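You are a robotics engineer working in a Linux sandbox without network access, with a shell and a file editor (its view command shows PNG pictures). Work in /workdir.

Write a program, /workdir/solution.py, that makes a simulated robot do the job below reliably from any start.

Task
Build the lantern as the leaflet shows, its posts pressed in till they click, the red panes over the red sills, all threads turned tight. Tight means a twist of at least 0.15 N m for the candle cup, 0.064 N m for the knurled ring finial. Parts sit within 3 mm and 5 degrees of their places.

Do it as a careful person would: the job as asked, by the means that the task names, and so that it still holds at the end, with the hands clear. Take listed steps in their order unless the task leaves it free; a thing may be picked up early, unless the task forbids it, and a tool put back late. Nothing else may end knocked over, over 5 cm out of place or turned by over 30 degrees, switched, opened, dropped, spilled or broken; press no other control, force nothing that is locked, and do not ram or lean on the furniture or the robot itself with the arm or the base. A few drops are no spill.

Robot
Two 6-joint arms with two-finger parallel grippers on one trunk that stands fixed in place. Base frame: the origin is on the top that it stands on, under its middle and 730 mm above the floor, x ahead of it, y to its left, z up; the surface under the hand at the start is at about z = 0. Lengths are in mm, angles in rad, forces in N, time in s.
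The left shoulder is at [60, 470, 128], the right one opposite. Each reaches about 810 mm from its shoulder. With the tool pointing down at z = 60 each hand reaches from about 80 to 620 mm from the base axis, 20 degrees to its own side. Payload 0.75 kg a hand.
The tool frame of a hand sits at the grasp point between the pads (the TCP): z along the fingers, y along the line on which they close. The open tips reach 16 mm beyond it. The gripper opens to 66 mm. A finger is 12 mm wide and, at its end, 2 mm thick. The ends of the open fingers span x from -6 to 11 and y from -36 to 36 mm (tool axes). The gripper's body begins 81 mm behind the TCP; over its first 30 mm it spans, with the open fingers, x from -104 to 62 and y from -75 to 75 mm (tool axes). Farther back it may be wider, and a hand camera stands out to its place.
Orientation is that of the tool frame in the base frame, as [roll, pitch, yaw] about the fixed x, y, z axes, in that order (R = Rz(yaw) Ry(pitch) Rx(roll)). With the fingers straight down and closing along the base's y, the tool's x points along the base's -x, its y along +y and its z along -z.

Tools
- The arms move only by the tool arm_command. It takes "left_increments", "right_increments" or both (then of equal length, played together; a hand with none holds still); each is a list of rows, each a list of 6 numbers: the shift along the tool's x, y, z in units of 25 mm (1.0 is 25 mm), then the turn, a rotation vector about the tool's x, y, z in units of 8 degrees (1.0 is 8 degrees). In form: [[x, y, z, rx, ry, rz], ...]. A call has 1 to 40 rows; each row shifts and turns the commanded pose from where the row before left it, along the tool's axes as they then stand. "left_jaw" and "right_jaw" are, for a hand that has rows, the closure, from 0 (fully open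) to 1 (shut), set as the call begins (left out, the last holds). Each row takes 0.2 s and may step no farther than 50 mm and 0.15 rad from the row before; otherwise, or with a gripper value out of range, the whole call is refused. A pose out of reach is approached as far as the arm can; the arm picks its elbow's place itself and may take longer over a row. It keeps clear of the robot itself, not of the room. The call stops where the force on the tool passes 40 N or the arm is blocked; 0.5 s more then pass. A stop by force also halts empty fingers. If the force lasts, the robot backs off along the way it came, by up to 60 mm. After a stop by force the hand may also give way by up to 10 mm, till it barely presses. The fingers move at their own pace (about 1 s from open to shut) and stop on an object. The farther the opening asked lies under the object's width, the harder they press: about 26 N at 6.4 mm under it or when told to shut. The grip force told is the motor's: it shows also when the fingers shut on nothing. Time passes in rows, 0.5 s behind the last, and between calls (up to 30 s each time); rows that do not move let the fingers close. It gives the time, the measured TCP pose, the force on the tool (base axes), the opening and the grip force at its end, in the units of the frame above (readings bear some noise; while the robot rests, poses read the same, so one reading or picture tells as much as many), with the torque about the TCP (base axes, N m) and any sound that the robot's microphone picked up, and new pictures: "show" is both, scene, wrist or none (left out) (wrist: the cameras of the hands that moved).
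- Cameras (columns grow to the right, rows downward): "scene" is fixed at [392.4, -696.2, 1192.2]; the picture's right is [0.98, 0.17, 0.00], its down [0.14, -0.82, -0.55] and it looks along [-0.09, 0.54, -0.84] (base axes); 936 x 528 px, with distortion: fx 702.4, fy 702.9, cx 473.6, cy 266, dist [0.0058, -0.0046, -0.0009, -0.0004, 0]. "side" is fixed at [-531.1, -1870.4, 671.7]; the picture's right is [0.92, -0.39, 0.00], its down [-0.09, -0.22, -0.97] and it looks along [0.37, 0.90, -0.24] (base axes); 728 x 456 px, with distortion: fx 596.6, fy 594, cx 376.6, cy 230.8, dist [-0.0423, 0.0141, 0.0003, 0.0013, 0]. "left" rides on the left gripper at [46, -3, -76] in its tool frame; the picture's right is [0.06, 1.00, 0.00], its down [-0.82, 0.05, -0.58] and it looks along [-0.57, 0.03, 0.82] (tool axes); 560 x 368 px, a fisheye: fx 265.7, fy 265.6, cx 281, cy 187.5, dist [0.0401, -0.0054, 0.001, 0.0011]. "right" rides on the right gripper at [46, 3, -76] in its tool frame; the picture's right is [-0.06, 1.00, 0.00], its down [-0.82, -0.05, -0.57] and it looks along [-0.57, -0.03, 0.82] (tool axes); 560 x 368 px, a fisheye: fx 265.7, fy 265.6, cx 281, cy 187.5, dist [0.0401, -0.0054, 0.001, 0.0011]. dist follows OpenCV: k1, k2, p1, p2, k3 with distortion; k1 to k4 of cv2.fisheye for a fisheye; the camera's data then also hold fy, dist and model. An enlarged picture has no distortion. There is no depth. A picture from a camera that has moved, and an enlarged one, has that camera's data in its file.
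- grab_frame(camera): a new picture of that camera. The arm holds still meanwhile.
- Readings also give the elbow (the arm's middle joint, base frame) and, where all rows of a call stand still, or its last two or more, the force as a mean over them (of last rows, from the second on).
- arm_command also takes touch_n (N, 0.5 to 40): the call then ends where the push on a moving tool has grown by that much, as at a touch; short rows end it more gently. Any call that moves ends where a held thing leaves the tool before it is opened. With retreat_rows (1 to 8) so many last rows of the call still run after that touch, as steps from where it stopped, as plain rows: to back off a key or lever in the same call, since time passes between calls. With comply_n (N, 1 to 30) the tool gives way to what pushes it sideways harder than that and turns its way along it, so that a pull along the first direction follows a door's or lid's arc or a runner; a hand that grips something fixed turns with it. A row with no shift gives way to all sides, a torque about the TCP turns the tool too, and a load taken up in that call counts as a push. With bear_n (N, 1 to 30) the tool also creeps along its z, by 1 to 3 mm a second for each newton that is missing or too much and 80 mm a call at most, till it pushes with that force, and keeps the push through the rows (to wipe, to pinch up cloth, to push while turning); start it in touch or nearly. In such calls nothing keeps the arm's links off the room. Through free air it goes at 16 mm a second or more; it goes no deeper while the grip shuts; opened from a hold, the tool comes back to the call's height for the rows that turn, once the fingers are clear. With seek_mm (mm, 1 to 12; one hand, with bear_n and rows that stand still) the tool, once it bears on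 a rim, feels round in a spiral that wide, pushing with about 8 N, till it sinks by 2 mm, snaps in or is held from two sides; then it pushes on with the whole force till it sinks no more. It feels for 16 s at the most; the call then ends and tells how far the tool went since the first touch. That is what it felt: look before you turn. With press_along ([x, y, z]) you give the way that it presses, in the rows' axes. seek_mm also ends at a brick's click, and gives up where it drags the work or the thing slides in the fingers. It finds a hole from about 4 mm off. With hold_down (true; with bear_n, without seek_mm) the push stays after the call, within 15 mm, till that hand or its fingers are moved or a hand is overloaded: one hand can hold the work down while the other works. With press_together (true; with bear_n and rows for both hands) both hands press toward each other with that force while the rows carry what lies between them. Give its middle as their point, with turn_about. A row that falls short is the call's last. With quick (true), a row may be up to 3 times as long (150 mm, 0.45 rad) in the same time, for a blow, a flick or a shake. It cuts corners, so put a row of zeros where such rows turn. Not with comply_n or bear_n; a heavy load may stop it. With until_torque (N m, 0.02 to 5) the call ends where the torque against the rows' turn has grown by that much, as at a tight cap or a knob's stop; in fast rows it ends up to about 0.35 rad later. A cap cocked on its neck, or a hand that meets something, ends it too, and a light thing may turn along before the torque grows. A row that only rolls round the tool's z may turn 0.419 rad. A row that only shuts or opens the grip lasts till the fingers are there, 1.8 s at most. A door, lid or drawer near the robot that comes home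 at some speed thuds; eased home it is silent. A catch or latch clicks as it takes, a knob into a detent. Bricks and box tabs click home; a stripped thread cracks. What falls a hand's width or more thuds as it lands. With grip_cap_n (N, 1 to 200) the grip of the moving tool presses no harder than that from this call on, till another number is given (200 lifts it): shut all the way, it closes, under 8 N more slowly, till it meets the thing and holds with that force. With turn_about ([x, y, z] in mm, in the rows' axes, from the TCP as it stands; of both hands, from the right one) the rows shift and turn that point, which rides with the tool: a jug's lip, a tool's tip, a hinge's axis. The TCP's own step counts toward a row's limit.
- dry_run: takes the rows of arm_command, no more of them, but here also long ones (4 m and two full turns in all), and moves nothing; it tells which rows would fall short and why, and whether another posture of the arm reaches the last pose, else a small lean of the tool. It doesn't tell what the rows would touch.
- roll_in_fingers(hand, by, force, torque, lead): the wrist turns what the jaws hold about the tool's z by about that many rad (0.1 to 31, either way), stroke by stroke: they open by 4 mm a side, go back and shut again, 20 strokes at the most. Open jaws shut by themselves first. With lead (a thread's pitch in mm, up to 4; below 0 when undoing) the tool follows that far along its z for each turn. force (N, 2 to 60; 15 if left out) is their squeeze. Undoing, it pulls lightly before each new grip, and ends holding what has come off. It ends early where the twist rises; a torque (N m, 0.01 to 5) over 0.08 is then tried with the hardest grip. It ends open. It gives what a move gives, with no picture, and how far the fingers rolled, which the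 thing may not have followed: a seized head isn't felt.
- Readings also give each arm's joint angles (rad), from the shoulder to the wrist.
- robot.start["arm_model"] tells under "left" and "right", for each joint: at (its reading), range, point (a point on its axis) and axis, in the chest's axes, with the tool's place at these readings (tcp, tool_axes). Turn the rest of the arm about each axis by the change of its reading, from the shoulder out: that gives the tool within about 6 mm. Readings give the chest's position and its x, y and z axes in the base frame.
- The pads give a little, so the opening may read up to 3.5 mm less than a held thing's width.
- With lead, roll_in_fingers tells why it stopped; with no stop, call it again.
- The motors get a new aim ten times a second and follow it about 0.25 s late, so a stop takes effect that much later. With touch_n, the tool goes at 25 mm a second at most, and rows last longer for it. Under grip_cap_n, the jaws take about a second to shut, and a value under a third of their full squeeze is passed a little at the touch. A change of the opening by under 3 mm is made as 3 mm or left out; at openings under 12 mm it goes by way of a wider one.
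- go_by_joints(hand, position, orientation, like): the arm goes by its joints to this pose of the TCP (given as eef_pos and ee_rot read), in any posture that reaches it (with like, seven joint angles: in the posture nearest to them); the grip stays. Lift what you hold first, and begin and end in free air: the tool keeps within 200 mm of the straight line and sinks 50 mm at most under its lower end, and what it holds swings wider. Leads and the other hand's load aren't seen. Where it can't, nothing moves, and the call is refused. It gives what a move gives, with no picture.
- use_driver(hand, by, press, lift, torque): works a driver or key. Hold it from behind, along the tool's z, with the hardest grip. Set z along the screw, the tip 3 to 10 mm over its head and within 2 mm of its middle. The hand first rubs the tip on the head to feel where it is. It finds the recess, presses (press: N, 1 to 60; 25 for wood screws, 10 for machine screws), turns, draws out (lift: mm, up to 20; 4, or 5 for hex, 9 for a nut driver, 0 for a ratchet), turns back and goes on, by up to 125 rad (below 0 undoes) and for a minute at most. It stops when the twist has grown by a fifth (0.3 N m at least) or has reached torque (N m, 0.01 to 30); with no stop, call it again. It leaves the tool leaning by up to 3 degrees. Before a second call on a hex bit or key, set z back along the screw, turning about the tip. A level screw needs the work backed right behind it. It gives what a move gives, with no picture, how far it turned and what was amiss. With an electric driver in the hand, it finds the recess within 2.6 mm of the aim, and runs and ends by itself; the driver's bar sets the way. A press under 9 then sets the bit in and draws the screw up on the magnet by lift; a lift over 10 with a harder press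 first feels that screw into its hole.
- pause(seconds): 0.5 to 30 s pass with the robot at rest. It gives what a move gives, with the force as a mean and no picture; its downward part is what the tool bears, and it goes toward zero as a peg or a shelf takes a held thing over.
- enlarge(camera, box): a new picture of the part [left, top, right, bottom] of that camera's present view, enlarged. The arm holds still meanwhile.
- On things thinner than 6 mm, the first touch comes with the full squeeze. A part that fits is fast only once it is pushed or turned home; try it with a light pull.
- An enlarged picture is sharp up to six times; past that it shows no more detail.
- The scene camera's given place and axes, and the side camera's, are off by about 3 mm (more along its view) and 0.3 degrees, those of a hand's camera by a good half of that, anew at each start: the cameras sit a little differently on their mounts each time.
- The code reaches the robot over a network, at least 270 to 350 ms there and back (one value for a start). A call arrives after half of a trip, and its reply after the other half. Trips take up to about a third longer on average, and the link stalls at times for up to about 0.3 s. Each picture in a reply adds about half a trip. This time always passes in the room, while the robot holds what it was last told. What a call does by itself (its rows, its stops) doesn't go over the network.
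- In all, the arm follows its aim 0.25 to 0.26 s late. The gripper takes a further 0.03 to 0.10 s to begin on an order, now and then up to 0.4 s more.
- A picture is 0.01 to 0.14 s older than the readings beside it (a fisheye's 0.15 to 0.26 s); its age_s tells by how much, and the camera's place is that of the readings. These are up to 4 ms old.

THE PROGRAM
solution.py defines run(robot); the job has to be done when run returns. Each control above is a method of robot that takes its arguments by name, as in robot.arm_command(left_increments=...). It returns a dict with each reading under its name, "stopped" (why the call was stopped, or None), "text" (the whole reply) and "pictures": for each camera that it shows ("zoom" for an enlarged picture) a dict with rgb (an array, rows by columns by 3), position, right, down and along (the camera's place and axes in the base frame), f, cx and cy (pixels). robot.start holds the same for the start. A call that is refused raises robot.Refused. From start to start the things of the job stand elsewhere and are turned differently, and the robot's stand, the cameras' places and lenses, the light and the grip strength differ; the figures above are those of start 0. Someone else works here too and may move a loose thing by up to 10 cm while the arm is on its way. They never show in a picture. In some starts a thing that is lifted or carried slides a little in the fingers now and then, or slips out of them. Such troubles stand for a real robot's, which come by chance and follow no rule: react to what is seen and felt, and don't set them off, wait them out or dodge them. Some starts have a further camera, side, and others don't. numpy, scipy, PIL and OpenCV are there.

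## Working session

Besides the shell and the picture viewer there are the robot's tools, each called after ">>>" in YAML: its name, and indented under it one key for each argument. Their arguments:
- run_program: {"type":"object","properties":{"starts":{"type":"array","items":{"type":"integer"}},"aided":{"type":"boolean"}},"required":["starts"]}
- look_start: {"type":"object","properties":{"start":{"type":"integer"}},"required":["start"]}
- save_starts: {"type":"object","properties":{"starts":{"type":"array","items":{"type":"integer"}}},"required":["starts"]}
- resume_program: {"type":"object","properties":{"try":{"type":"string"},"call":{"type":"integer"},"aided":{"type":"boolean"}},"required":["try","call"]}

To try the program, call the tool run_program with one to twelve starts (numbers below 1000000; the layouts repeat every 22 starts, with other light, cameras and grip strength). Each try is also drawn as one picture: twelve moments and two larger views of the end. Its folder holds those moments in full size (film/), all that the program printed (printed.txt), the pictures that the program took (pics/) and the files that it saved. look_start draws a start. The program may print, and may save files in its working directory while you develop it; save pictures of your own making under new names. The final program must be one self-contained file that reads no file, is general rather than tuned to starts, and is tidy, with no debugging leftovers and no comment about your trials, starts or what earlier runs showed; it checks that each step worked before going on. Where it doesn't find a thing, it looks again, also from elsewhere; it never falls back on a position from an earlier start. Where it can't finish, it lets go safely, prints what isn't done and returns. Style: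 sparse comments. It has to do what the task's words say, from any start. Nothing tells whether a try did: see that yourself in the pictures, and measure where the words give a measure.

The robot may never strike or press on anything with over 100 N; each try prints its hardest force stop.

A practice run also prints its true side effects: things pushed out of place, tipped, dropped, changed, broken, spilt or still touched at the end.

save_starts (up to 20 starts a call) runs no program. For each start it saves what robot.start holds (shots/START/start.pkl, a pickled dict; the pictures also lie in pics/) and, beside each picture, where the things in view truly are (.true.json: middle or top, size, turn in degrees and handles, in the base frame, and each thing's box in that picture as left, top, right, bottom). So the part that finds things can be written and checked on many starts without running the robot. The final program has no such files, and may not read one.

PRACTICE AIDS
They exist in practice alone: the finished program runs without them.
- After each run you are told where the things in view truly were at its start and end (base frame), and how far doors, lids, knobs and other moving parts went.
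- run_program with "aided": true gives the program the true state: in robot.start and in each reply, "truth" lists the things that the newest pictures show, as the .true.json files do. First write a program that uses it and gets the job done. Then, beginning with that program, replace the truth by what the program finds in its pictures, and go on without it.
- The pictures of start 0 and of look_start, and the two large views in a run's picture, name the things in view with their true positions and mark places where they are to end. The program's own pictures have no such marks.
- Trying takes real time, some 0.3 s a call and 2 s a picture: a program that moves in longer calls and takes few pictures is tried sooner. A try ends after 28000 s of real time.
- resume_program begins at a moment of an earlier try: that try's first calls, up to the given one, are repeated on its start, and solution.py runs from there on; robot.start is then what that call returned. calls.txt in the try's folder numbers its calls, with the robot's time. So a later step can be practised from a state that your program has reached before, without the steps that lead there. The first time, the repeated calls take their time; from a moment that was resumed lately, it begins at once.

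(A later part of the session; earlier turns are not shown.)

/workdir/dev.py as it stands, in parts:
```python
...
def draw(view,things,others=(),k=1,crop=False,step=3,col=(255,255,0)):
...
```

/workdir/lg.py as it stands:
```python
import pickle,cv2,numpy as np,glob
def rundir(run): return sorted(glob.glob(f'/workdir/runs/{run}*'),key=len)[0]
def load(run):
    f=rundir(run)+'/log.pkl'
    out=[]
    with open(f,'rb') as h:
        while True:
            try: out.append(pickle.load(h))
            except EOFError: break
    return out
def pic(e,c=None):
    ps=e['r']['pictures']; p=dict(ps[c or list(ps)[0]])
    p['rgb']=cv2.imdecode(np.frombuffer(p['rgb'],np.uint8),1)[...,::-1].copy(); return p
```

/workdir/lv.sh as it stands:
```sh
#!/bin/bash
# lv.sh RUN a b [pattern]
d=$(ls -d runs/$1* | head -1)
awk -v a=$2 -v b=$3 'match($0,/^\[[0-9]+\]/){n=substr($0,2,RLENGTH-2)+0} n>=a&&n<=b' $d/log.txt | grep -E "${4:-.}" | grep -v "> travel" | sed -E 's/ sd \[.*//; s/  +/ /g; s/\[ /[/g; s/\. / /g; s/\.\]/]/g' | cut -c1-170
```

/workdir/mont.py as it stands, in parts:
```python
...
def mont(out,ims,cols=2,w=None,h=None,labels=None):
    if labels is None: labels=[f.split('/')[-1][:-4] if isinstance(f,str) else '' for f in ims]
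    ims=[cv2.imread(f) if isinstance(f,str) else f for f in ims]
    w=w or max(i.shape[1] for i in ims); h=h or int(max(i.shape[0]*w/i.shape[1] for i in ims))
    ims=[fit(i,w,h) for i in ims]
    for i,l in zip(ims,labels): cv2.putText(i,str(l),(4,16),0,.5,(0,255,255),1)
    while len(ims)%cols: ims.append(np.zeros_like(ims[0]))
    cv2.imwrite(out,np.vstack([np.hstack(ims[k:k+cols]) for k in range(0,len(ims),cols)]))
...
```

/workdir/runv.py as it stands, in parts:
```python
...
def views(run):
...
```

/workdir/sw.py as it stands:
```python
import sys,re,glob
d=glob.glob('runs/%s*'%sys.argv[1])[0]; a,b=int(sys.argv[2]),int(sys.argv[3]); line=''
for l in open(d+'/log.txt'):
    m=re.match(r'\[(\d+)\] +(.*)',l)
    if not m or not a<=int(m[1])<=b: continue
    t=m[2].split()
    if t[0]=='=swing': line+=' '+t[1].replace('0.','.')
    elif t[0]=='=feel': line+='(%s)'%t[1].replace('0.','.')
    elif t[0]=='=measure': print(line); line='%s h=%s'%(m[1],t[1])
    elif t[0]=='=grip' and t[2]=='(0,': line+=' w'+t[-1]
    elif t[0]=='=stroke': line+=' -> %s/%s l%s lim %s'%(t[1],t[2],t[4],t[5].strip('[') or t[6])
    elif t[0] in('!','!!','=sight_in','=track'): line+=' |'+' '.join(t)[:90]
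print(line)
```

```bash
cd /workdir && python - <<'EOF'
from lg import *
L=load('018_start35')
for a,b in ((104,130),(780,830),(866,882),(1044,1055)):
  print(' '.join('%s%d:%.1f/%.0f'%(e['name'][0],len(e['kw'].get('left_increments',e['kw'].get('right_increments',[]))),e['r'].get('clock',0)-[x for x in L[:e['n']] if 'clock' in x['r']][-1]['r']['clock'] if 'clock' in e['r'] else 0,e['dt']) for e in L[a:b])); print()
EOF
for r in 34 36 37 38 39 40 45 46 47 50; do echo -n "$r: "; n=$(grep "CHECKPOINT candle cup" runs/018_start$r/log.txt | tr -dc '0-9]' | cut -d']' -f1); python sw.py 018_start$r 40 $n | tail -2 | sed -E 's/(-?\.0[0-9] ){3,}/... /; s/lim.*\|=sight/sight/' | tr '\n' ' '; echo; done
```

```text
g0:0.0/2 a6:2.8/3 a3:2.2/8 a6:2.0/10 a6:2.0/12 a6:2.1/10 a6:2.0/11 a6:2.0/13 a6:2.0/10 a6:2.1/10 a6:2.0/13 a6:2.0/15 a6:2.1/14 a6:2.0/13 a6:2.0/11 a6:2.0/12 a6:2.0/10 a6:2.0/12 a6:2.1/12 a6:2.0/11 a3:1.6/6 a40:8.8/13 a1:1.1/2 g0:0.0/2 a5:2.5/3 a6:2.0/2

a3:1.9/9 a7:2.2/7 g0:0.0/1 a24:6.5/10 g0:0.0/1 e0:0.0/2 a13:5.2/7 a5:1.9/2 a5:1.8/3 a19:4.8/8 e0:0.0/1 a7:3.2/11 e0:0.0/3 a3:2.6/16 a7:2.2/2 e0:0.0/1 g0:0.0/2 a39:11.6/11 g0:0.0/1 a5:2.7/3 a6:2.0/2 g0:0.0/1 a6:2.8/6 a6:2.1/10 a3:1.6/8 a7:2.2/9 g0:0.0/1 a17:5.2/8 a37:9.5/18 g0:0.0/3 a18:5.2/37 e0:0.0/3 a4:2.5/19 a17:4.2/34 a9:2.7/22 a7:2.2/15 a5:1.8/4 a18:4.8/9 e0:0.0/2 a7:3.0/11 a17:4.6/35 e0:0.0/5 e0:0.0/9 a18:7.4/44 e0:0.0/3 a5:2.7/17 a3:1.8/7 a7:2.2/3 a18:5.4/6 g0:0.0/1

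g0:0.0/1 a3:3.0/11 a6:2.0/22 a6:2.1/21 a6:2.0/18 a6:2.0/17 a6:2.1/20 a6:2.0/25 a6:2.0/20 a6:2.0/22 a6:2.0/18 a3:1.6/9 a24:5.7/6 g0:0.0/1 a6:2.7/2 a3:2.2/9

a3:2.9/18 a6:2.0/18 p0:1.4/9 p0:1.2/9 p0:1.3/9 a3:1.7/7 a7:2.2/3 e0:0.0/1 g0:0.0/2 a21:7.7/8 a27:6.2/7

34: 229 h=0.30 w42.3 ... .22(.21) .42(.41) -> 5/18 l0 lim 0.22 .01 245 h=0.01 w42.8 .14 .33(.31) -> 2/18 l0 sight_in candle cup True [ 0. 0. 0.1 -0.1 -0.1 0. ] |=track [ 1. 0.7 0. 0. 0. -1.3] 
36: 255 h=0.29 w42.2 ... .18 .31(.24) -> 5/18 l0 lim 0.21 .01 268 h=0.08 w42.9 .13 .39(.38) -> 2/18 l0 sight_in candle cup True [ 0. 0.1 0.1 0. -0.1 -0. ] |=track [ 1.2 2.8 0. 0. 0. -2.6] 
37: 325 h=0.09 w42.8 .45(.41) -> 1/18 l0 lim 0.21 -.03 334 h=0.07 w42.8 .42(.40) -> 1/18 l0 sight_in candle cup True [ 0. 0. -0. 0.2 0. 0. ] |=track [ 10.5 5. 0. 0. 0. -34.8] 
38: 217 h=0.26 w42.3 ... .13 .28(.26) -> 5/18 l0 lim 0.21 -.03 229 h=0.04 w42.7 .02 .36(.37) -> 2/18 l0 sight_in candle cup True [ 0. 0.1 0.1 -0. -0.2 0. ] |=track [ 0. -0. 0. 0. 0. 0.] 
39: 204 h=0.23 w41.6 ... .24(.20) .39(.36) -> 5/18 l0 lim 0.22 -.01 222 h=0.05 w43.0 .20 .25(.28) -> 2/18 l0 sight_in candle cup True [ 0. 0.1 0.1 0. -0.1 0. ] |=track [ 1.7 3.9 0. 0. 0. -2.6] 
40: 197 h=0.28 w42.2 .04 .04 .10 .23(.24) -> 4/18 l0 lim 0.21 -.00 211 h=0.15 w42.2 .47(.40) -> 1/18 l0 sight_in candle cup True [ 0. -0.1 0.1 -0.2 -0.2 -0. ] |=track [-0. -0. 0. 0. 0. -0.] 
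45: 272 h=0.30 w42.0 ... .28(.26) -> 6/18 l0 lim 0.23 -.04 286 h=0.07 w42.5 .37(.37) -> 1/18 l0 sight_in candle cup True [ 0. 0. -0. 0.1 -0.1 0. ] |=track [ 0. -0. 0. 0. 0. 0.] 
46: 223 h=0.12 w42.0 ... .17 .29(.27) -> 5/18 l0 lim 0.22 -.00 238 h=-0.12 w42.9 .19 .43(.41) -> 2/18 l0 sight_in candle cup True [ 0. 0. 0. 0. -0.2 0. ] |=track [ 3.7 -0.4 0. 0. 0. -3.1] 
47: 226 h=0.27 w42.2 ... .14 .29(.29) -> 7/18 l0 lim 0.21 -.03 241 h=-0.08 w42.7 .02 .36(.33) -> 2/18 l0 sight_in candle cup True [ 0. 0.1 -0.1 0.1 0.1 0. ] |=track [ 1.5 2.7 0. 0. 0. -0.6] 
50: 218 h=0.35 w42.2 ... .19 .41(.38) -> 6/18 l0 lim 0.21 .02 231 h=0.09 w41.9 .33(.32) -> 1/18 l0 sight_in candle cup True [ 0.1 0. 0.1 0. -0.2 -0. ] |=track [-0. -0. 0. 0. 0. -0.] 
```

```bash
cd /workdir && python sw.py 018_start37 50 345 | sed -E 's/(-?\.0[0-9] ){3,}/... /'; ./lv.sh 018_start37 218 262 | grep -v "=swing" | head -60; ls runs/018_start37/film
```

```text
 |=track [ 0. -0. 0. 0. 0. -0.]
77 h=4... -.03
87 h=4.06 w42.1 ... .10 -.00 .04 .04 .04 .04 .06 .03 .06 -> 18/18 l0 lim 0.21 -.03
110 h=3.38 w42.0 ... -> 18/18 l0 lim 0.21 -.03
133 h=2.59 w42.4 ... -> 18/18 l0 lim 0.21 -.03
155 h=1.89 w42.3 ... .11 .03 .02 .04 .06 .08 .04 .02 .05 .04 .05 -> 18/18 l0 lim 0.21 -.02
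177 h=1.12 w41.9 .10 ... -> 18/18 l0 lim 0.21 -.04
201 h=0.40 w42.4 ... .21(.17) .39(.37) -> 6/18 l0 lim 0.21 -.00
217 h=0.09 w42.1 .25(.26) -> 1/18 l0 lim 0.21 |=sight_in candle cup False [-0. -0.1 0.1 -0. 0. -0. ] |=sight_in candle cup False [-0. -0.1 0.1 -0. 0. -0. ] |=sight_in candle cup False [-0. -0.1 0.1 -0. 0. -0. ] |! trouble in verify the candle cup does not sit in its place |! trouble in mount the candle cup does not sit in its place |=track [ 3. -3.9 0. 0. 0. -12.6] |=sight_in candle cup True [ 0. 0. -0. -0.1 -0. -0. ]
238 h=0... -.03
248 h=0.06 w42.8 .13 .45(.36) -> 2/18 l0 lim 0.21 -.05 |! trouble in tighten the candle cup is not where it was |! trouble in screw_down the candle cup is not where it was |! trouble in mount the candle cup is not where it was |=track [ 4.6 -2.2 0. 0. 0. -18.8] |=sight_in candle cup True [ 0. -0. -0.1 -0.2 -0. 0. ]
265 h=0... -.06
275 h=0.08 w42.3 .14 .12 -> 2/18 l0 lim 0.23 -.04 |! trouble in tighten the candle cup is not where it was |! trouble in screw_down the candle cup is not where it was |! trouble in mount the candle cup is not where it was |=track [ 9.5 3.8 0. 0. 0. -26.4] |=sight_in candle cup True [ 0. -0. -0.1 -0.2 -0. -0. ]
289 h=-0... -.02
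299 h=0.05 w41.7 .45(.40) -> 1/18 l0 lim 0.21 -.00 |! trouble in tighten the candle cup is not where it was |! trouble in screw_down the candle cup is not where it was |! trouble in mount the candle cup is not where it was |=track [ 10.5 5. 0. 0. 0. -34.8] |=sight_in candle cup True [ 0.1 -0. -0.1 -0.2 -0.2 0. ]
315 h=0... -.07
325 h=0.09 w42.8 .45(.41) -> 1/18 l0 lim 0.21 -.03
334 h=0.07 w42.8 .42(.40) -> 1/18 l0 lim 0.21 |=sight_in candle cup True [ 0. 0. -0. 0.2 0. 0. ] |=track [ 10.5 5. 0. 0. 0. -34.8]
[220] settle calls 3 left [0.3 -0.2 -1.7 -0.1 -0.4 0.3]
[221] =grip left (0, 20) 42.1
[225] =feel 0.26
[225] =stroke 1 18 lean 0 [0.21 0.21 0.21 0.21 0.21 0.21]
[226] =grip left (62.4,) 62.6
[226] > withdraw left
[227] > verify left 
[227] > sight_in candle cup left 
[228] fit BASE score 0.21/0.20 n 1055 x [-0.9 0.1 -1.1 -0.1 0 -0 ]
[228] fit BASE score 0.24/0.22 n 1070 x [-0.2 0.8 -3.7 0.1 -0.1 -0.5]
[228] look left zoom 0.21/0.20 UNPLACED corr [0 0 0 0 0 0]
[228] fit CUP score 0.89/0.85 n 269 x [0.5 0.4 -0.3 0.2 -0.1 0 ]
[228] =sight_in candle cup False [-0 -0.1 0.1 -0 0 -0 ]
[228] > sight_in candle cup 
[228] > vantage left 
[230] fit BASE score 0.24/0.23 n 981 x [-0.3 -0.6 1.2 -0.3 -0.2 -0.5]
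[230] fit BASE score 0.24/0.22 n 989 x [-0.8 -0.7 1 -0.3 -0.6 -0.4]
[230] look left zoom 0.24/0.23 UNPLACED corr [0 0 0 0 0 0]
[230] fit CUP score 0.90/0.80 n 288 x [3.2 -3.9 -0.1 -0.3 0.1 0.1]
[230] =sight_in candle cup False [-0 -0.1 0.1 -0 0 -0 ]
[230] > sight_in candle cup 
[230] > vantage left 
[232] fit BASE score 0.22/0.20 n 948 x [0.9 0.8 -0.4 -0.1 -0.4 0.4]
[232] fit BASE score 0.23/0.20 n 971 x [3.9 0.7 2.6 -0.2 0.1 0.2]
[232] look left zoom 0.22/0.20 UNPLACED corr [0 0 0 0 0 0]
[232] fit CUP score 0.91/0.80 n 293 x [2.7 -4.6 0.3 -0.1 0.4 0.2]
[232] =sight_in candle cup False [-0 -0.1 0.1 -0 0 -0 ]
[232] ! trouble in verify the candle cup does not sit in its place
[232] ! trouble in mount the candle cup does not sit in its place
[232] < mount cpu 12.8
[232] > free left
[232] > free right
[232] > track left
[233] look left 0.79/0.63 corr [1.7 0.8 0.5 0 0.1 0 ]
[233] fit BASE score 0.38/0.33 n 425 x [-0.8 0.7 -0 0 -0 -0.7]
[233] > vantage left 
[235] look left 0.87/0.75 corr [-0.2 -0 2.1 0.2 -0.1 0 ]
[235] fit BASE score 0.76/0.67 n 398 x [0.7 -4.6 0.8 0.1 0.1 -12.6]
[235] =track [3 -3.9 0 0 0 -12.6]
[235] > mount 
[235] > sight_in candle cup 
[235] > vantage left 
[236] fit BASE score 0.88/0.85 n 1089 x [1 0.4 1.7 -0 0.1 0 ]
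[236] look left zoom 0.88/0.85 corr [-0.9 -0.3 -1.7 -0 -0.1 -0 ]
[236] fit CUP score 0.90/0.80 n 296 x [0 0.1 0.1 -0.1 -0 -0.1]
[236] =sight_in candle cup True [0 0 -0 -0.1 -0 -0 ]
[236] > screw_down 
[238] fit BASE score 0.86/0.81 n 417 x [0.7 -1.1 1 -0 0 -0.1]
[238] look left 0.86/0.81 corr [-0.7 1.1 -0.9 -0 -0 0.1]
[238] fit CUP score 0.81/0.73 n 147 x [0.1 -0.1 0 0 0 0 ]
[238] =measure 0.00
[239] > tighten 
[248] fit BASE score 0.86/0.81 n 445 x [-0.2 0 -0.2 -0.1 -0 0.1]
[248] look left 0.86/0.81 corr [0.1 -0 0.1 0.1 0 -0.1]
[248] fit CUP score 0.89/0.80 n 172 x [0.1 -0 0.1 0.1 0.1 -0 ]
[248] =measure 0.06
[249] settle calls 1 left [-0.4 -0.2 0.1 0.1 0.2 0.1]
[250] =grip left (0, 20) 42.8
[255] =feel 0.36
[255] =stroke 2 18 lean 0 [0.21 0.21 0.21 0.21 0.21 0.21]
00_0s.png
01_64s.png
02_127s.png
03_270s.png
04_418s.png
05_641s.png
06_887s.png
07_1093s.png
08_1350s.png
09_1843s.png
10_2267s.png
11_2694s.png
```

```bash
cd /workdir && python -c "
import cv2
im=cv2.imread('runs/018_start37/film.png'); cv2.imwrite('v/a.png',im[600:])"
```

```text
(no output)
```

View /workdir/v/a.png

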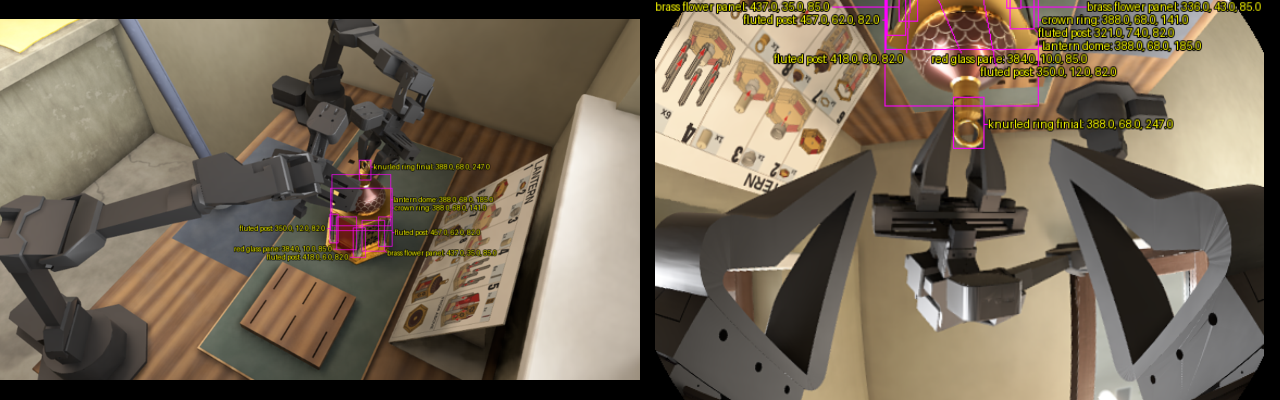

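```bash
cd /workdir && grep -h "heard:" runs/018*/log.txt | sed -E 's/.*heard: //' | sort | uniq -c; ./lv.sh 018_start36 965 1006 | grep -v "fit BASE" | head -70
```

```text
      5 None
     72 snap
[967] settle calls 7 left [-0.4 -1 2.3 0.4 -0 -0 ]
[967] > vantage left 
[969] look left zoom 0.82/0.76 corr [-1.8 -0.8 -5.1 0.5 -0.4 0.3]
[969] fit FINIAL score 0.36/0.19 n 180 x [2.8 1.8 -1.6 4.7 -0.7 5.9]
[969] fit FINIAL score 0.54/0.31 n 180 x [-0.5 -0.1 -4.7 0.2 0.2 4.7]
[969] > vantage left 
[971] look left zoom 0.88/0.79 corr [1.5 -0.4 -4.3 0.2 -0 0.3]
[971] fit FINIAL score 0.37/0.23 n 201 x [-0.7 0.2 -0.5 4.1 3.7 1.7]
[971] fit FINIAL score 0.62/0.46 n 196 x [-1.1 -0.4 -4.4 -0.5 0.4 4.6]
[971] SEEN finial [-0.7 0.2 6.5 -0.5 -0.1 0 ] +- [2.6 0.6 1.7] from [0.8 -0.2 -0.6] F [3 4 -1]
[975] settle calls 3 left [-0.9 -0.8 4.2 0.1 -0.1 0.3]
[975] > vantage left 
[977] look left zoom 0.75/0.65 corr [0.4 1.6 -11 -0.3 -0 -0 ]
[977] fit FINIAL score 0.40/0.24 n 190 x [-1.7 4 -3.7 6.8 -2.2 -1.7]
[977] fit FINIAL score 0.79/0.67 n 185 x [-0.9 0.4 -6.5 -0.4 -0.2 12.4]
[977] SEEN finial [-0 -0.2 6 0.2 3.6 0 ] +- [1 2.3 2.3] from [0.2 -0.7 -0.7] F [-4 -2 -5]
[980] settle calls 2 left [-0.8 -0.2 3.9 0.1 -0.1 0.1]
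[980] > vantage left 
[982] look left zoom 0.72/0.54 corr [6.8 1.9 -10.8 -0.1 3.1 -0.4]
[982] fit FINIAL score 0.53/0.47 n 199 x [1.8 2.4 -3.6 8.7 -1.3 0.7]
[982] fit FINIAL score 0.82/0.74 n 201 x [-0.5 0.6 -5.7 0.6 0.2 4.8]
[982] SEEN finial [-0.7 -0.1 6.6 -1.2 -1 0 ] +- [2.7 0.6 1.5] from [0.8 -0.2 -0.5] F [-3 -2 -4]
[987] settle calls 4 left [-0.6 -0.5 3.6 0.4 -0.4 0.4]
[987] > vantage left 
[989] look left zoom 0.39/0.32 UNPLACED corr [0 0 0 0 0 0]
[989] > vantage left 
[991] look left zoom 0.33/0.30 UNPLACED corr [0 0 0 0 0 0]
[991] > vantage left 
[992] look left zoom 0.35/0.29 UNPLACED corr [0 0 0 0 0 0]
[992] ! trouble in line_up the finial cannot be seen at its place
[992] ! trouble in insert the finial cannot be seen at its place
[992] < insert cpu 8.8
[992] ! trouble in mount the finial cannot be seen at its place
[992] < mount cpu 10.2
[992] > free left
[992] > free right
[993] =grip right (0,) 22.4
[993] > track left
[994] fit BOARD score 0.79/0.68 n 109 x [-0.4 -0.1 0.2 -0.2 0.1 -0 ]
[994] look left 0.79/0.68 corr [0.4 0.1 -0.2 0.2 -0.1 0 ]
[994] > vantage left 
[996] fit BOARD score 0.67/0.29 n 235 x [-0.2 0.1 -1.9 -0.3 0 -0.6]
[996] look left 0.67/0.29 UNPLACED corr [0 0 0 0 0 0]
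[996] =track [-3.3 3.4 -0 0 0 -2.4]
[996] > mount 
[996] > insert right 
[996] > bring right 
[999] > line_up right 
[1000] look right 0.26/0.18 UNPLACED corr [0 0 0 0 0 0]
[1000] fit FINIAL score 0.39/0.26 n 88 x [-0.2 0.2 -0.5 0.4 -0.3 -0 ]
[1000] fit FINIAL score 0.85/0.72 n 89 x [4.3 1.8 20.4 -10.2 4.3 1.7]
[1000] > vantage left 
[1002] look left zoom 0.31/0.24 UNPLACED corr [0 0 0 0 0 0]
[1002] > vantage left 
[1003] look left zoom 0.30/0.27 UNPLACED corr [0 0 0 0 0 0]
[1003] > vantage left 
[1004] look left zoom 0.29/0.26 UNPLACED corr [0 0 0 0 0 0]
[1004] ! trouble in line_up the finial cannot be seen at its place
[1004] ! trouble in insert the finial cannot be seen at its place
[1004] ! trouble in mount the finial cannot be seen at its place
[1004] > free left
[1004] > free right
[1005] =grip right (0,) 21.9
[1005] > track left
[1006] fit BOARD score 0.65/0.44 n 222 x [-0.1 0.7 2 -0.1 0.3 -0.2]
[1006] look left 0.65/0.44 corr [0.2 -0.7 -2 0.1 -0.3 0.2]
[1006] > vantage left 
```

```bash
cd /workdir && ./lv.sh 018_start38 785 845 | grep -v "fit BASE" | grep -vE "> (vantage|free|track|mount)|trouble in (line_up|insert)" | head -60;  ./lv.sh 018_start45 868 893 | grep -E "FINIAL|SEEN|take|enters|look"
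```

```text
[785] look left 0.92/0.42 corr [-0.3 -0.1 0.2 -0 0.1 0 ]
[785] fit FINIAL score 0.72/0.38 n 96 x [-0.3 -0.5 0.5 -1.8 -0.2 -0.1]
[785] fit FINIAL score 0.72/0.34 n 99 x [-0.4 1.6 -0.2 0.4 -0.2 -1.4]
[785] =take finial left lean 70 w 22.8 hold [-0.8 -0.3 -0.9 0 -1.7 0.2]
[785] > insert left 
[785] > bring left 
[788] > line_up left 
[789] look left 0.78/0.65 corr [-0.2 -0.6 -0.5 -0.1 0.2 -0 ]
[789] fit FINIAL score 0.79/0.52 n 99 x [-0.7 -2.4 0.3 -0 -0.4 -0.1]
[791] look right zoom 0.83/0.72 corr [0.5 0.7 -0.2 -0.2 -0.2 0 ]
[791] fit FINIAL score 0.40/0.16 n 104 x [2.4 0.7 -1.1 -0.3 -1 -1.4]
[791] fit FINIAL score 0.53/0.43 n 100 x [0.9 2.5 -1.1 3.2 2 -1.8]
[792] look right zoom 0.83/0.71 corr [0 0.1 0 -0 0 0 ]
[792] fit FINIAL score 0.56/0.48 n 115 x [2.3 1.9 -2.1 1.1 1.5 2.4]
[792] fit FINIAL score 0.59/0.50 n 98 x [3.7 1.7 -2.7 2.6 2 -1.6]
[792] SEEN finial [-4.7 -5.3 20.1 0.5 0.9 0 ] +- [0.3 1 0.6] from [-0.1 0.9 -0.5] F [-1 -0 1]
[799] settle calls 6 left [-0.5 1 2.8 -0.6 0.2 -0.4]
[801] look right zoom 0.81/0.72 corr [1.2 0.7 0.6 -0.3 -0 -0.2]
[801] fit FINIAL score 0.33/0.21 n 84 x [1.1 -0.6 -1 -0.9 0.7 -2.2]
[801] fit FINIAL score 0.47/0.18 n 87 x [0.3 3.5 2.2 2.8 0.9 -2.8]
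[803] look right zoom 0.80/0.71 corr [-0.4 -0.8 -0.9 0.3 0.3 0.1]
[803] fit FINIAL score 0.48/0.38 n 150 x [0.5 0.1 -0.3 0.2 -0.5 1.7]
[803] fit FINIAL score 0.52/0.37 n 137 x [-0.2 0.2 0.3 2.9 -2.3 -1.2]
[804] look right zoom 0.81/0.71 corr [0.2 -0.2 -0.2 0.1 0 0 ]
[804] fit FINIAL score 0.50/0.39 n 150 x [0.2 0.1 -0.3 0.3 -0.7 1.7]
[804] fit FINIAL score 0.53/0.35 n 139 x [0.6 0.4 0.4 2.8 -2.2 -2.1]
[804] ! trouble in mount the finial cannot be seen at its place
[805] =grip left (0,) 22.8
[806] fit BOARD score 0.91/0.20 n 32 x [0.1 0.1 0.4 0.2 -0 -0 ]
[806] look right 0.91/0.20 UNPLACED corr [0 0 0 0 0 0]
[806] =track [1.7 -1.7 0 0 0 -0.7]
[806] > insert left 
[806] > bring left 
[807] > line_up left 
[808] look left 0.83/0.72 corr [-0 -0.6 -0.4 -0.1 0.2 -0 ]
[808] fit FINIAL score 0.77/0.51 n 97 x [-0.3 -2 0.7 0.2 -0.3 0 ]
[810] look right zoom 0.84/0.74 corr [0.5 0.6 -0 -0.2 -0.2 0.1]
[810] fit FINIAL score 0.53/0.17 n 108 x [2 2 -1.8 0.6 -2.5 0.6]
[810] fit FINIAL score 0.58/0.42 n 89 x [1.8 2.5 -1.1 3.5 -0.6 -4 ]
[810] SEEN finial [-0.7 0.5 19.7 -0 5 0 ] +- [0.3 2.5 1.3] from [-0.1 0.9 -0.5] F [-1 5 -2]
[817] settle calls 6 left [0.1 1.2 3.6 -0.6 0.2 0.3]
[819] look right zoom 0.70/0.60 corr [-0.1 -0.4 0 -0.1 -0.1 0 ]
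[819] fit FINIAL score 0.53/0.26 n 101 x [-1.8 0.2 0.7 -0.9 0.2 -2 ]
[819] fit FINIAL score 0.54/0.28 n 103 x [1.6 -0.1 -0.6 -3.6 1.9 1.4]
[821] look right zoom 0.73/0.52 corr [0.6 -0 0.5 -0 0.1 -0.1]
[821] fit FINIAL score 0.48/0.38 n 75 x [-0.7 0.4 0.4 0.1 -0.3 0.6]
[821] fit FINIAL score 0.57/0.23 n 68 x [0.7 5.5 1 3.5 1.5 -4.3]
[822] look right zoom 0.72/0.51 corr [0.1 0.1 0.1 0 0.1 -0 ]
[822] fit FINIAL score 0.59/0.28 n 71 x [0.5 0.6 0.2 -1 3.9 -6.5]
[822] fit FINIAL score 0.63/0.33 n 71 x [1 0.9 0.7 -2 1.3 -7.1]
[822] ! trouble in mount the finial cannot be seen at its place
[823] =grip left (0,) 22.8
[824] fit BOARD score 0.77/0.22 n 49 x [0.2 -0.4 0.2 -0.2 -0.3 0.1]
[824] look right 0.77/0.22 corr [-0.2 0.4 -0.2 0.2 0.3 -0.1]
[824] =track [1.7 -1.7 0 0 0 -0.7]
[824] > put_aside left
[824] > set_down left 
[824] > bring left 
[827] look left 0.93/0.45 corr [0.3 0.6 -0.2 -0.1 0.1 -0 ]
[827] fit FINIAL score 0.71/0.42 n 99 x [-0 1.7 -0.1 -2.1 0.4 0 ]
[870] look left zoom 0.86/0.77 corr [1.4 2.7 -17 -0.4 -0.2 -0.2]
[870] fit FINIAL score 0.43/0.24 n 168 x [0.3 1.8 -1.8 8.7 4.4 -0.9]
[870] fit FINIAL score 0.87/0.75 n 164 x [-0.8 0 -6.8 -0.4 -0.6 1.1]
[870] SEEN finial [-0.5 -0.1 6.2 -0.3 0.1 0 ] +- [2.5 0.5 1.3] from [0.8 -0.1 -0.5] F [4 4 -3]
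[877] look left zoom 0.43/0.34 UNPLACED corr [0 0 0 0 0 0]
[879] look left zoom 0.35/0.31 UNPLACED corr [0 0 0 0 0 0]
[881] look left zoom 0.67/0.59 corr [2.6 3.2 -23.5 -0.6 0.3 -1 ]
[881] fit FINIAL score 0.45/0.32 n 180 x [-0.7 3.6 -3.4 10.9 -1 -2.5]
[881] fit FINIAL score 0.80/0.72 n 189 x [-1.1 0.2 -6.7 -0.6 -0.8 -2.2]
[881] SEEN finial [-0.2 0.2 6.4 0.4 -0.2 0 ] +- [0.8 2.6 2.2] from [0.2 -0.7 -0.7] F [-3 -4 -5]
[888] look left zoom 0.43/0.38 UNPLACED corr [0 0 0 0 0 0]
[890] look left zoom 0.33/0.29 UNPLACED corr [0 0 0 0 0 0]
[891] look left zoom 0.32/0.24 UNPLACED corr [0 0 0 0 0 0]
[893] look left 0.78/0.66 corr [0.1 0 0.1 0 -0.1 -0.2]
```

```bash
cd /workdir && export OMP_NUM_THREADS=1 && ./lv.sh 018_start36 950 962 | grep -E "FINIAL|SEEN|take|look"; ./lv.sh 018_start38 828 845 | grep -vE "fit BASE|fit BOARD" | head -24; python runv.py 018_start38 '[789,791,801,803,819,821]' 'cols=3,w=520'
```

```text
[950] look right 0.90/0.38 corr [-0.3 -0.2 -0.2 0 0 0 ]
[950] fit FINIAL score 0.65/0.45 n 101 x [0.2 0.1 -0.4 0.3 -0.2 0.2]
[955] look right 0.92/0.64 corr [-0.3 -0.6 -0.6 -0.1 0.3 0.1]
[955] fit FINIAL score 0.63/0.42 n 90 x [0.1 -0.9 0.2 -0.5 0.5 0.1]
[955] fit FINIAL score 0.74/0.57 n 89 x [0.1 -4.7 1.3 -3.5 0.5 0.6]
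[955] =take finial right lean 70 w 22.6 hold [-3.5 0.1 3.8 -0.4 -3.8 -0.7]
[958] look right 0.84/0.73 corr [-2.1 -1.2 -0.4 -0.1 -0.1 0 ]
[958] fit FINIAL score 0.76/0.67 n 90 x [0.1 -0.7 -0 0.1 0.4 0.1]
[960] look left zoom 0.83/0.72 corr [-0.3 -1 -1.1 0.1 0.2 0.2]
[960] fit FINIAL score 0.60/0.41 n 173 x [-0.6 4.5 -2.5 2.6 1 1.3]
[960] fit FINIAL score 0.62/0.46 n 170 x [-0.6 4.9 -2.9 3.1 1.4 3.3]
[960] SEEN finial [2.4 0.2 16 -0.8 -0.3 0 ] +- [0.5 0.7 0.8] from [0.4 -0.6 -0.7] F [2 2 1]
[829] look left 0.90/0.40 corr [0.2 0.3 -0.2 -0.1 0 -0 ]
[829] fit FINIAL score 0.69/0.42 n 100 x [-0.2 0.1 -0 -0.1 0.2 0 ]
[829] fit FINIAL score 0.75/0.49 n 96 x [0.2 -2.1 0.7 -2.6 0.4 -1.6]
[830] settle calls 0 left [1.3 -0.6 0.4 0 -0 -0.1]
[830] > let_go left 
[831] =grip left (40.8,) 40.6
[831] > withdraw left
[832] > mount 
[832] > take finial left 
[832] > approach finial left 
[834] look left 0.88/0.46 corr [0.9 1 -0.8 0 0.1 -0 ]
[834] fit FINIAL score 0.77/0.60 n 86 x [0.7 -0.3 -0.8 0.1 0.2 0.6]
[836] look left 0.90/0.28 corr [-0.2 0.2 0 -0 -0 0.1]
[836] fit FINIAL score 0.78/0.62 n 94 x [-0.1 0.2 0.3 0.1 0.2 -0.1]
[837] settle calls 0 left [1.1 0.3 0.5 -0.2 -0.3 0.2]
[838] =grip left (0,) 22.8
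[840] look left 0.93/0.44 corr [-0.2 -0.5 0.7 0 0.1 0 ]
[840] fit FINIAL score 0.76/0.38 n 94 x [-0.5 -0.5 0.2 -1.6 -0.4 -0.1]
[840] =take finial left lean 70 w 22.8 hold [-1.5 -0.4 -0 -0 -1.9 0.4]
[840] > insert left 
[840] > bring left 
[841] !! left stopped: stopped in row 6 (left hand): the held thing left the tool; the commanded pose is now the measured one heard: None
[841] ! trouble in travel the left arm was stopped in row 6 (left hand): the held thing left the tool; the commanded pose is now the measured one
[841] ! trouble in bring the left arm was stopped in row 6 (left hand): the held thing left the tool; the commanded pose is now the measured one
```

View /workdir/v/a.png

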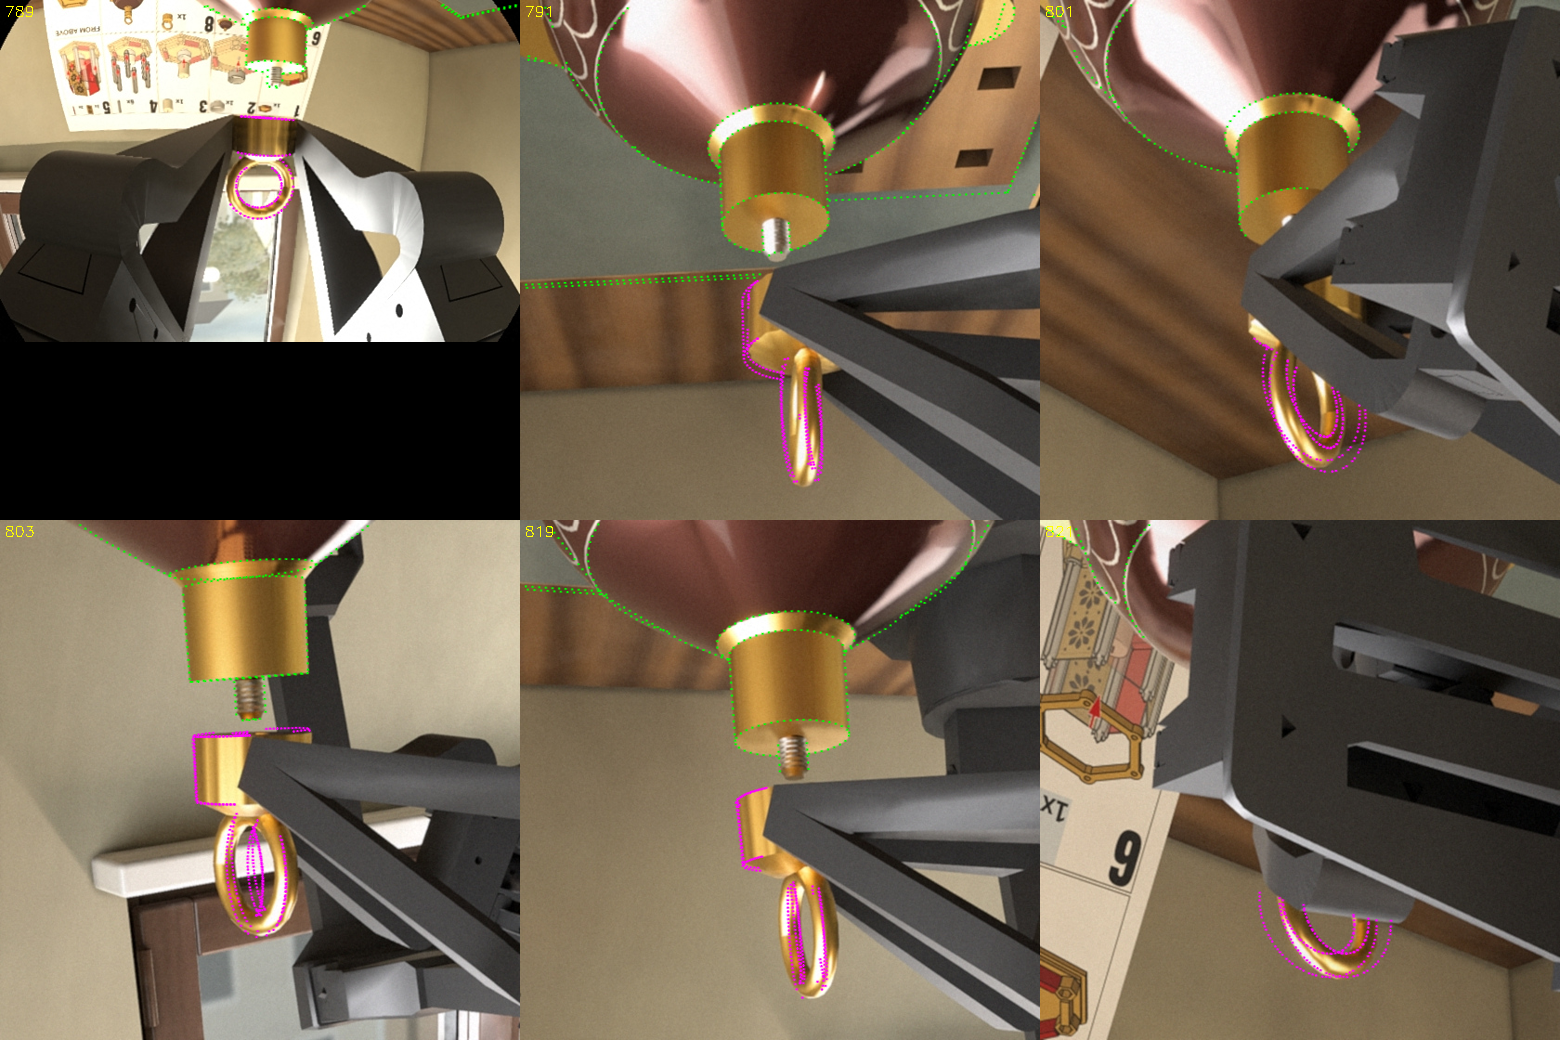

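```bash
cd /workdir && export OMP_NUM_THREADS=1 && grep -h "=enters" runs/018*/log.txt | sed -E 's/.*=enters //' | sort | uniq -c; ./lv.sh 018_start38 842 920 "guesses|confirm|sight_in" | cut -c1-90 | awk '{printf "%s; ", $0}' | sed 's/guesses finial//g' | cut -c1-2600; echo; for r in 34 35 36 37 38 39 40 45 46 47 50 51; do grep -h "FOUND finial" runs/018_start$r/log.txt | tr '\n' ' '; grep -A12 "> confirm .* finial" runs/018_start$r/log.txt | grep -m1 "guesses finial" | cut -c1-70;  done
```

```text
     27 brass pane False
     35 brass pane True
      1 candle False
     10 candle True
      6 candle cup False
     11 candle cup True
      2 crown ring False
     11 crown ring True
      2 dome False
     11 dome True
      7 finial True
     14 post False
     72 post True
     14 red pane False
     36 red pane True
[846]  0.38/0.58[259, 37, 32] 0.31/0.62[156, 181, 21]; [847]  0.28/0.49[272, 32, 36] 0.23/0.61[268, 44, 20]; [849]  0.57/0.78[138, 181, 10] 0.53/0.73[128, 180, 20]; [850]  0.43/0.59[138, 182, 17] 0.34/0.38[130, 178, 21]; [851]  0.16/0.37[323, 141, 34] 0.15/0.34[317, 140, 22]; [851] > confirm left finial ; [854]  0.33/0.41[138, 181, 13] 0.29/0.33[144, 182, 8]; [856]  0.51/0.71[140, 183, 10] 0.47/0.73[132, 182, 20]; [857]  0.27/0.41[132, 182, 21] 0.27/0.43[139, 182, 11]; [859]  0.21/0.35[489, 228, 31] 0.19/0.44[524, -170, 20]; [861]  0.32/0.53[330, 150, 32] 0.27/0.49[130, 180, 10]; [863]  0.13/0.40[474, 465, 20] 0.11/0.47[286, 121, 30]; [865]  0.30/0.48[150, 206, 11] 0.28/0.43[149, 169, 21]; [867]  0.32/0.56[165, 179, 20] 0.25/0.59[155, 193, 10]; [869]  0.28/0.61[387, 119, 20] 0.25/0.63[388, 118, 20]; [871]  0.25/0.47[466, 475, 31] 0.24/0.44[476, 218, 21]; [873]  0.29/0.49[431, -511, 11] 0.28/0.46[227, -249, 31]; [875]  0.18/0.52[326, -8, 31] 0.18/0.48[451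, -547, 20]; [877]  0.34/0.48[346, -566, 21] 0.32/0.47[346, -567, 21]; [878]  0.25/0.31[346, -565, 20] 0.23/0.27[359, -560, 10]; [880]  0.38/0.64[129, 182, 20] 0.30/0.53[122, 188, 10]; [881]  0.41/0.56[139, 183, 14] 0.31/0.35[129, 182, 18]; [881] > confirm left finial ; [884]  0.34/0.40[140, 181, 10] 0.25/0.32[144, 182, 6]; [886]  0.51/0.68[132, 180, 21] 0.51/0.71[140, 181, 10]; [887]  0.37/0.43[132, 181, 17] 0.34/0.43[138, 180, 13]; [889]  0.42/0.55[138, 173, 10] 0.35/0.55[137, 173, 10]; [890]  0.29/0.36[141, 178, 10] 0.20/0.33[139, 176, 9]; [892]  0.35/0.65[264, 45, 19] 0.30/0.54[155, 182, 20]; [893]  0.25/0.53[268, 45, 22] 0.23/0.36[266, 35, 35]; [895]  0.55/0.79[128, 175, 11] 0.40/0.64[153, 178, 21]; [896]  0.32/0.53[138, 182, 12] 0.29/0.38[128, 184, 18]; [897]  0.40/0.63[139, 182, 13] 0.34/0.44[138, 182, 9]; [897] > confirm left finial ; [900]  0.32/0.39[141, 181, 9] 0.29/0.33[140, 182, 10]; [902]  0.28/0.44[227, -87, 20] 0.21/0.42[228, -87, 20]; [904]  0.34/0.52[143, 184, 9] 0.30/0.59[145, 189, 9]; [905]  0.38/0.53[138, 183, 11] 0.36/0.53[138, 183, 11]; [907]  0.31/0.45[503, -325, 20] 0.28/0.51[146, 188, 10]; [909]  0.24/0.47[394, 118, 31] 0.18/0.41[516, 35, 21]; [911]  0.29/0.44[464, 464, 20] 0.25/0.33[358, 500, 21]; [913]  0.34/0.46[187, -325, 31] 0.32/0.47[187, -325, 31]; [914]  0.18/0.26[184, -314, 19] 0.18/0.24[186, -325, 29]; [916]  0.33/0.54[332, -7, 32] 0.28/0.40[356, -579, 11]; [918]  0.31/0.55[443, -562, 10] 0.31/0.48[394, -578, 10]; 

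[75] FOUND finial (array([135., 175.,  12.]), 96) [33]    guesses finial 0.34/0.41[143, 177, 20] 0.32/0.37[142, 175, 21]
[44] FOUND finial (array([223., 127.,  22.]), 104) [33]    guesses finial 0.54/0.66[223, 127, 22] 0.54/0.66[223, 127, 22]
[70] FOUND finial (array([150., -61.,  12.]), 104) [36]    guesses finial 0.45/0.52[277, -132, 21] 0.45/0.49[278, -133, 1
[51] FOUND finial (array([235., -16.,  22.]), 104) [32]    guesses finial 0.39/0.53[233, -16, 21] 0.38/0.46[233, -17, 21]
[68] FOUND finial (array([120., 149.,  10.]), 104) [33]    guesses finial 0.46/0.53[186, 177, 20] 0.44/0.51[186, 177, 20]
[48] FOUND finial (array([273., -75.,  20.]), 104) [36]    guesses finial 0.52/0.62[273, -75, 20] 0.51/0.62[273, -75, 20]
[46] FOUND finial (array([160.,  86.,  11.]), 105) [32]    guesses finial 0.44/0.50[160, 86, 11] 0.42/0.49[161, 86, 11]
[56] FOUND finial (array([228., -41.,  21.]), 104) [39]    guesses finial 0.58/0.70[228, -41, 21] 0.42/0.53[228, -41, 22]
[65] FOUND finial (array([151., -61.,  11.]), 104) [35]    guesses finial 0.58/0.71[239, 147, 21] 0.58/0.71[239, 147, 21]
[51] FOUND finial (array([184., -96.,  11.]), 104) [34]    guesses finial 0.45/0.50[184, -96, 11] 0.33/0.44[185, -96, 10]
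[64] FOUND finial (array([151., -60.,   9.]), 104) [33]    guesses finial 0.39/0.51[214, 139, 20] 0.34/0.43[214, 139, 20]
[47] FOUND finial (array([182.,  91.,  11.]), 104) [30]    guesses finial 0.54/0.69[182, 91, 11] 0.42/0.65[181, 91, 11]
```

```bash
cd /workdir && export OMP_NUM_THREADS=1 && python - <<'EOF'
from runv import *
ims=[];lab=[]; S=[]
for r,ns in ((38,[850,854,881,884,897,33]),(34,[33]),(36,[36]),(37,[32]),(40,[32]),(47,[34]),(50,[33])):
    V=views('018_start%d'%r)
    for n in ns:
        v=V[n]; S.append((r,v)); ims.append(draw(v,[(s,U) for s,U,_ in v.fits[:1]],(),1,step=6,col=(255,0,255))); lab.append('%d/%d'%(r,n))
mont('v/a.png',ims,4,390,labels=lab)
EOF
```

```text
(no output)
```

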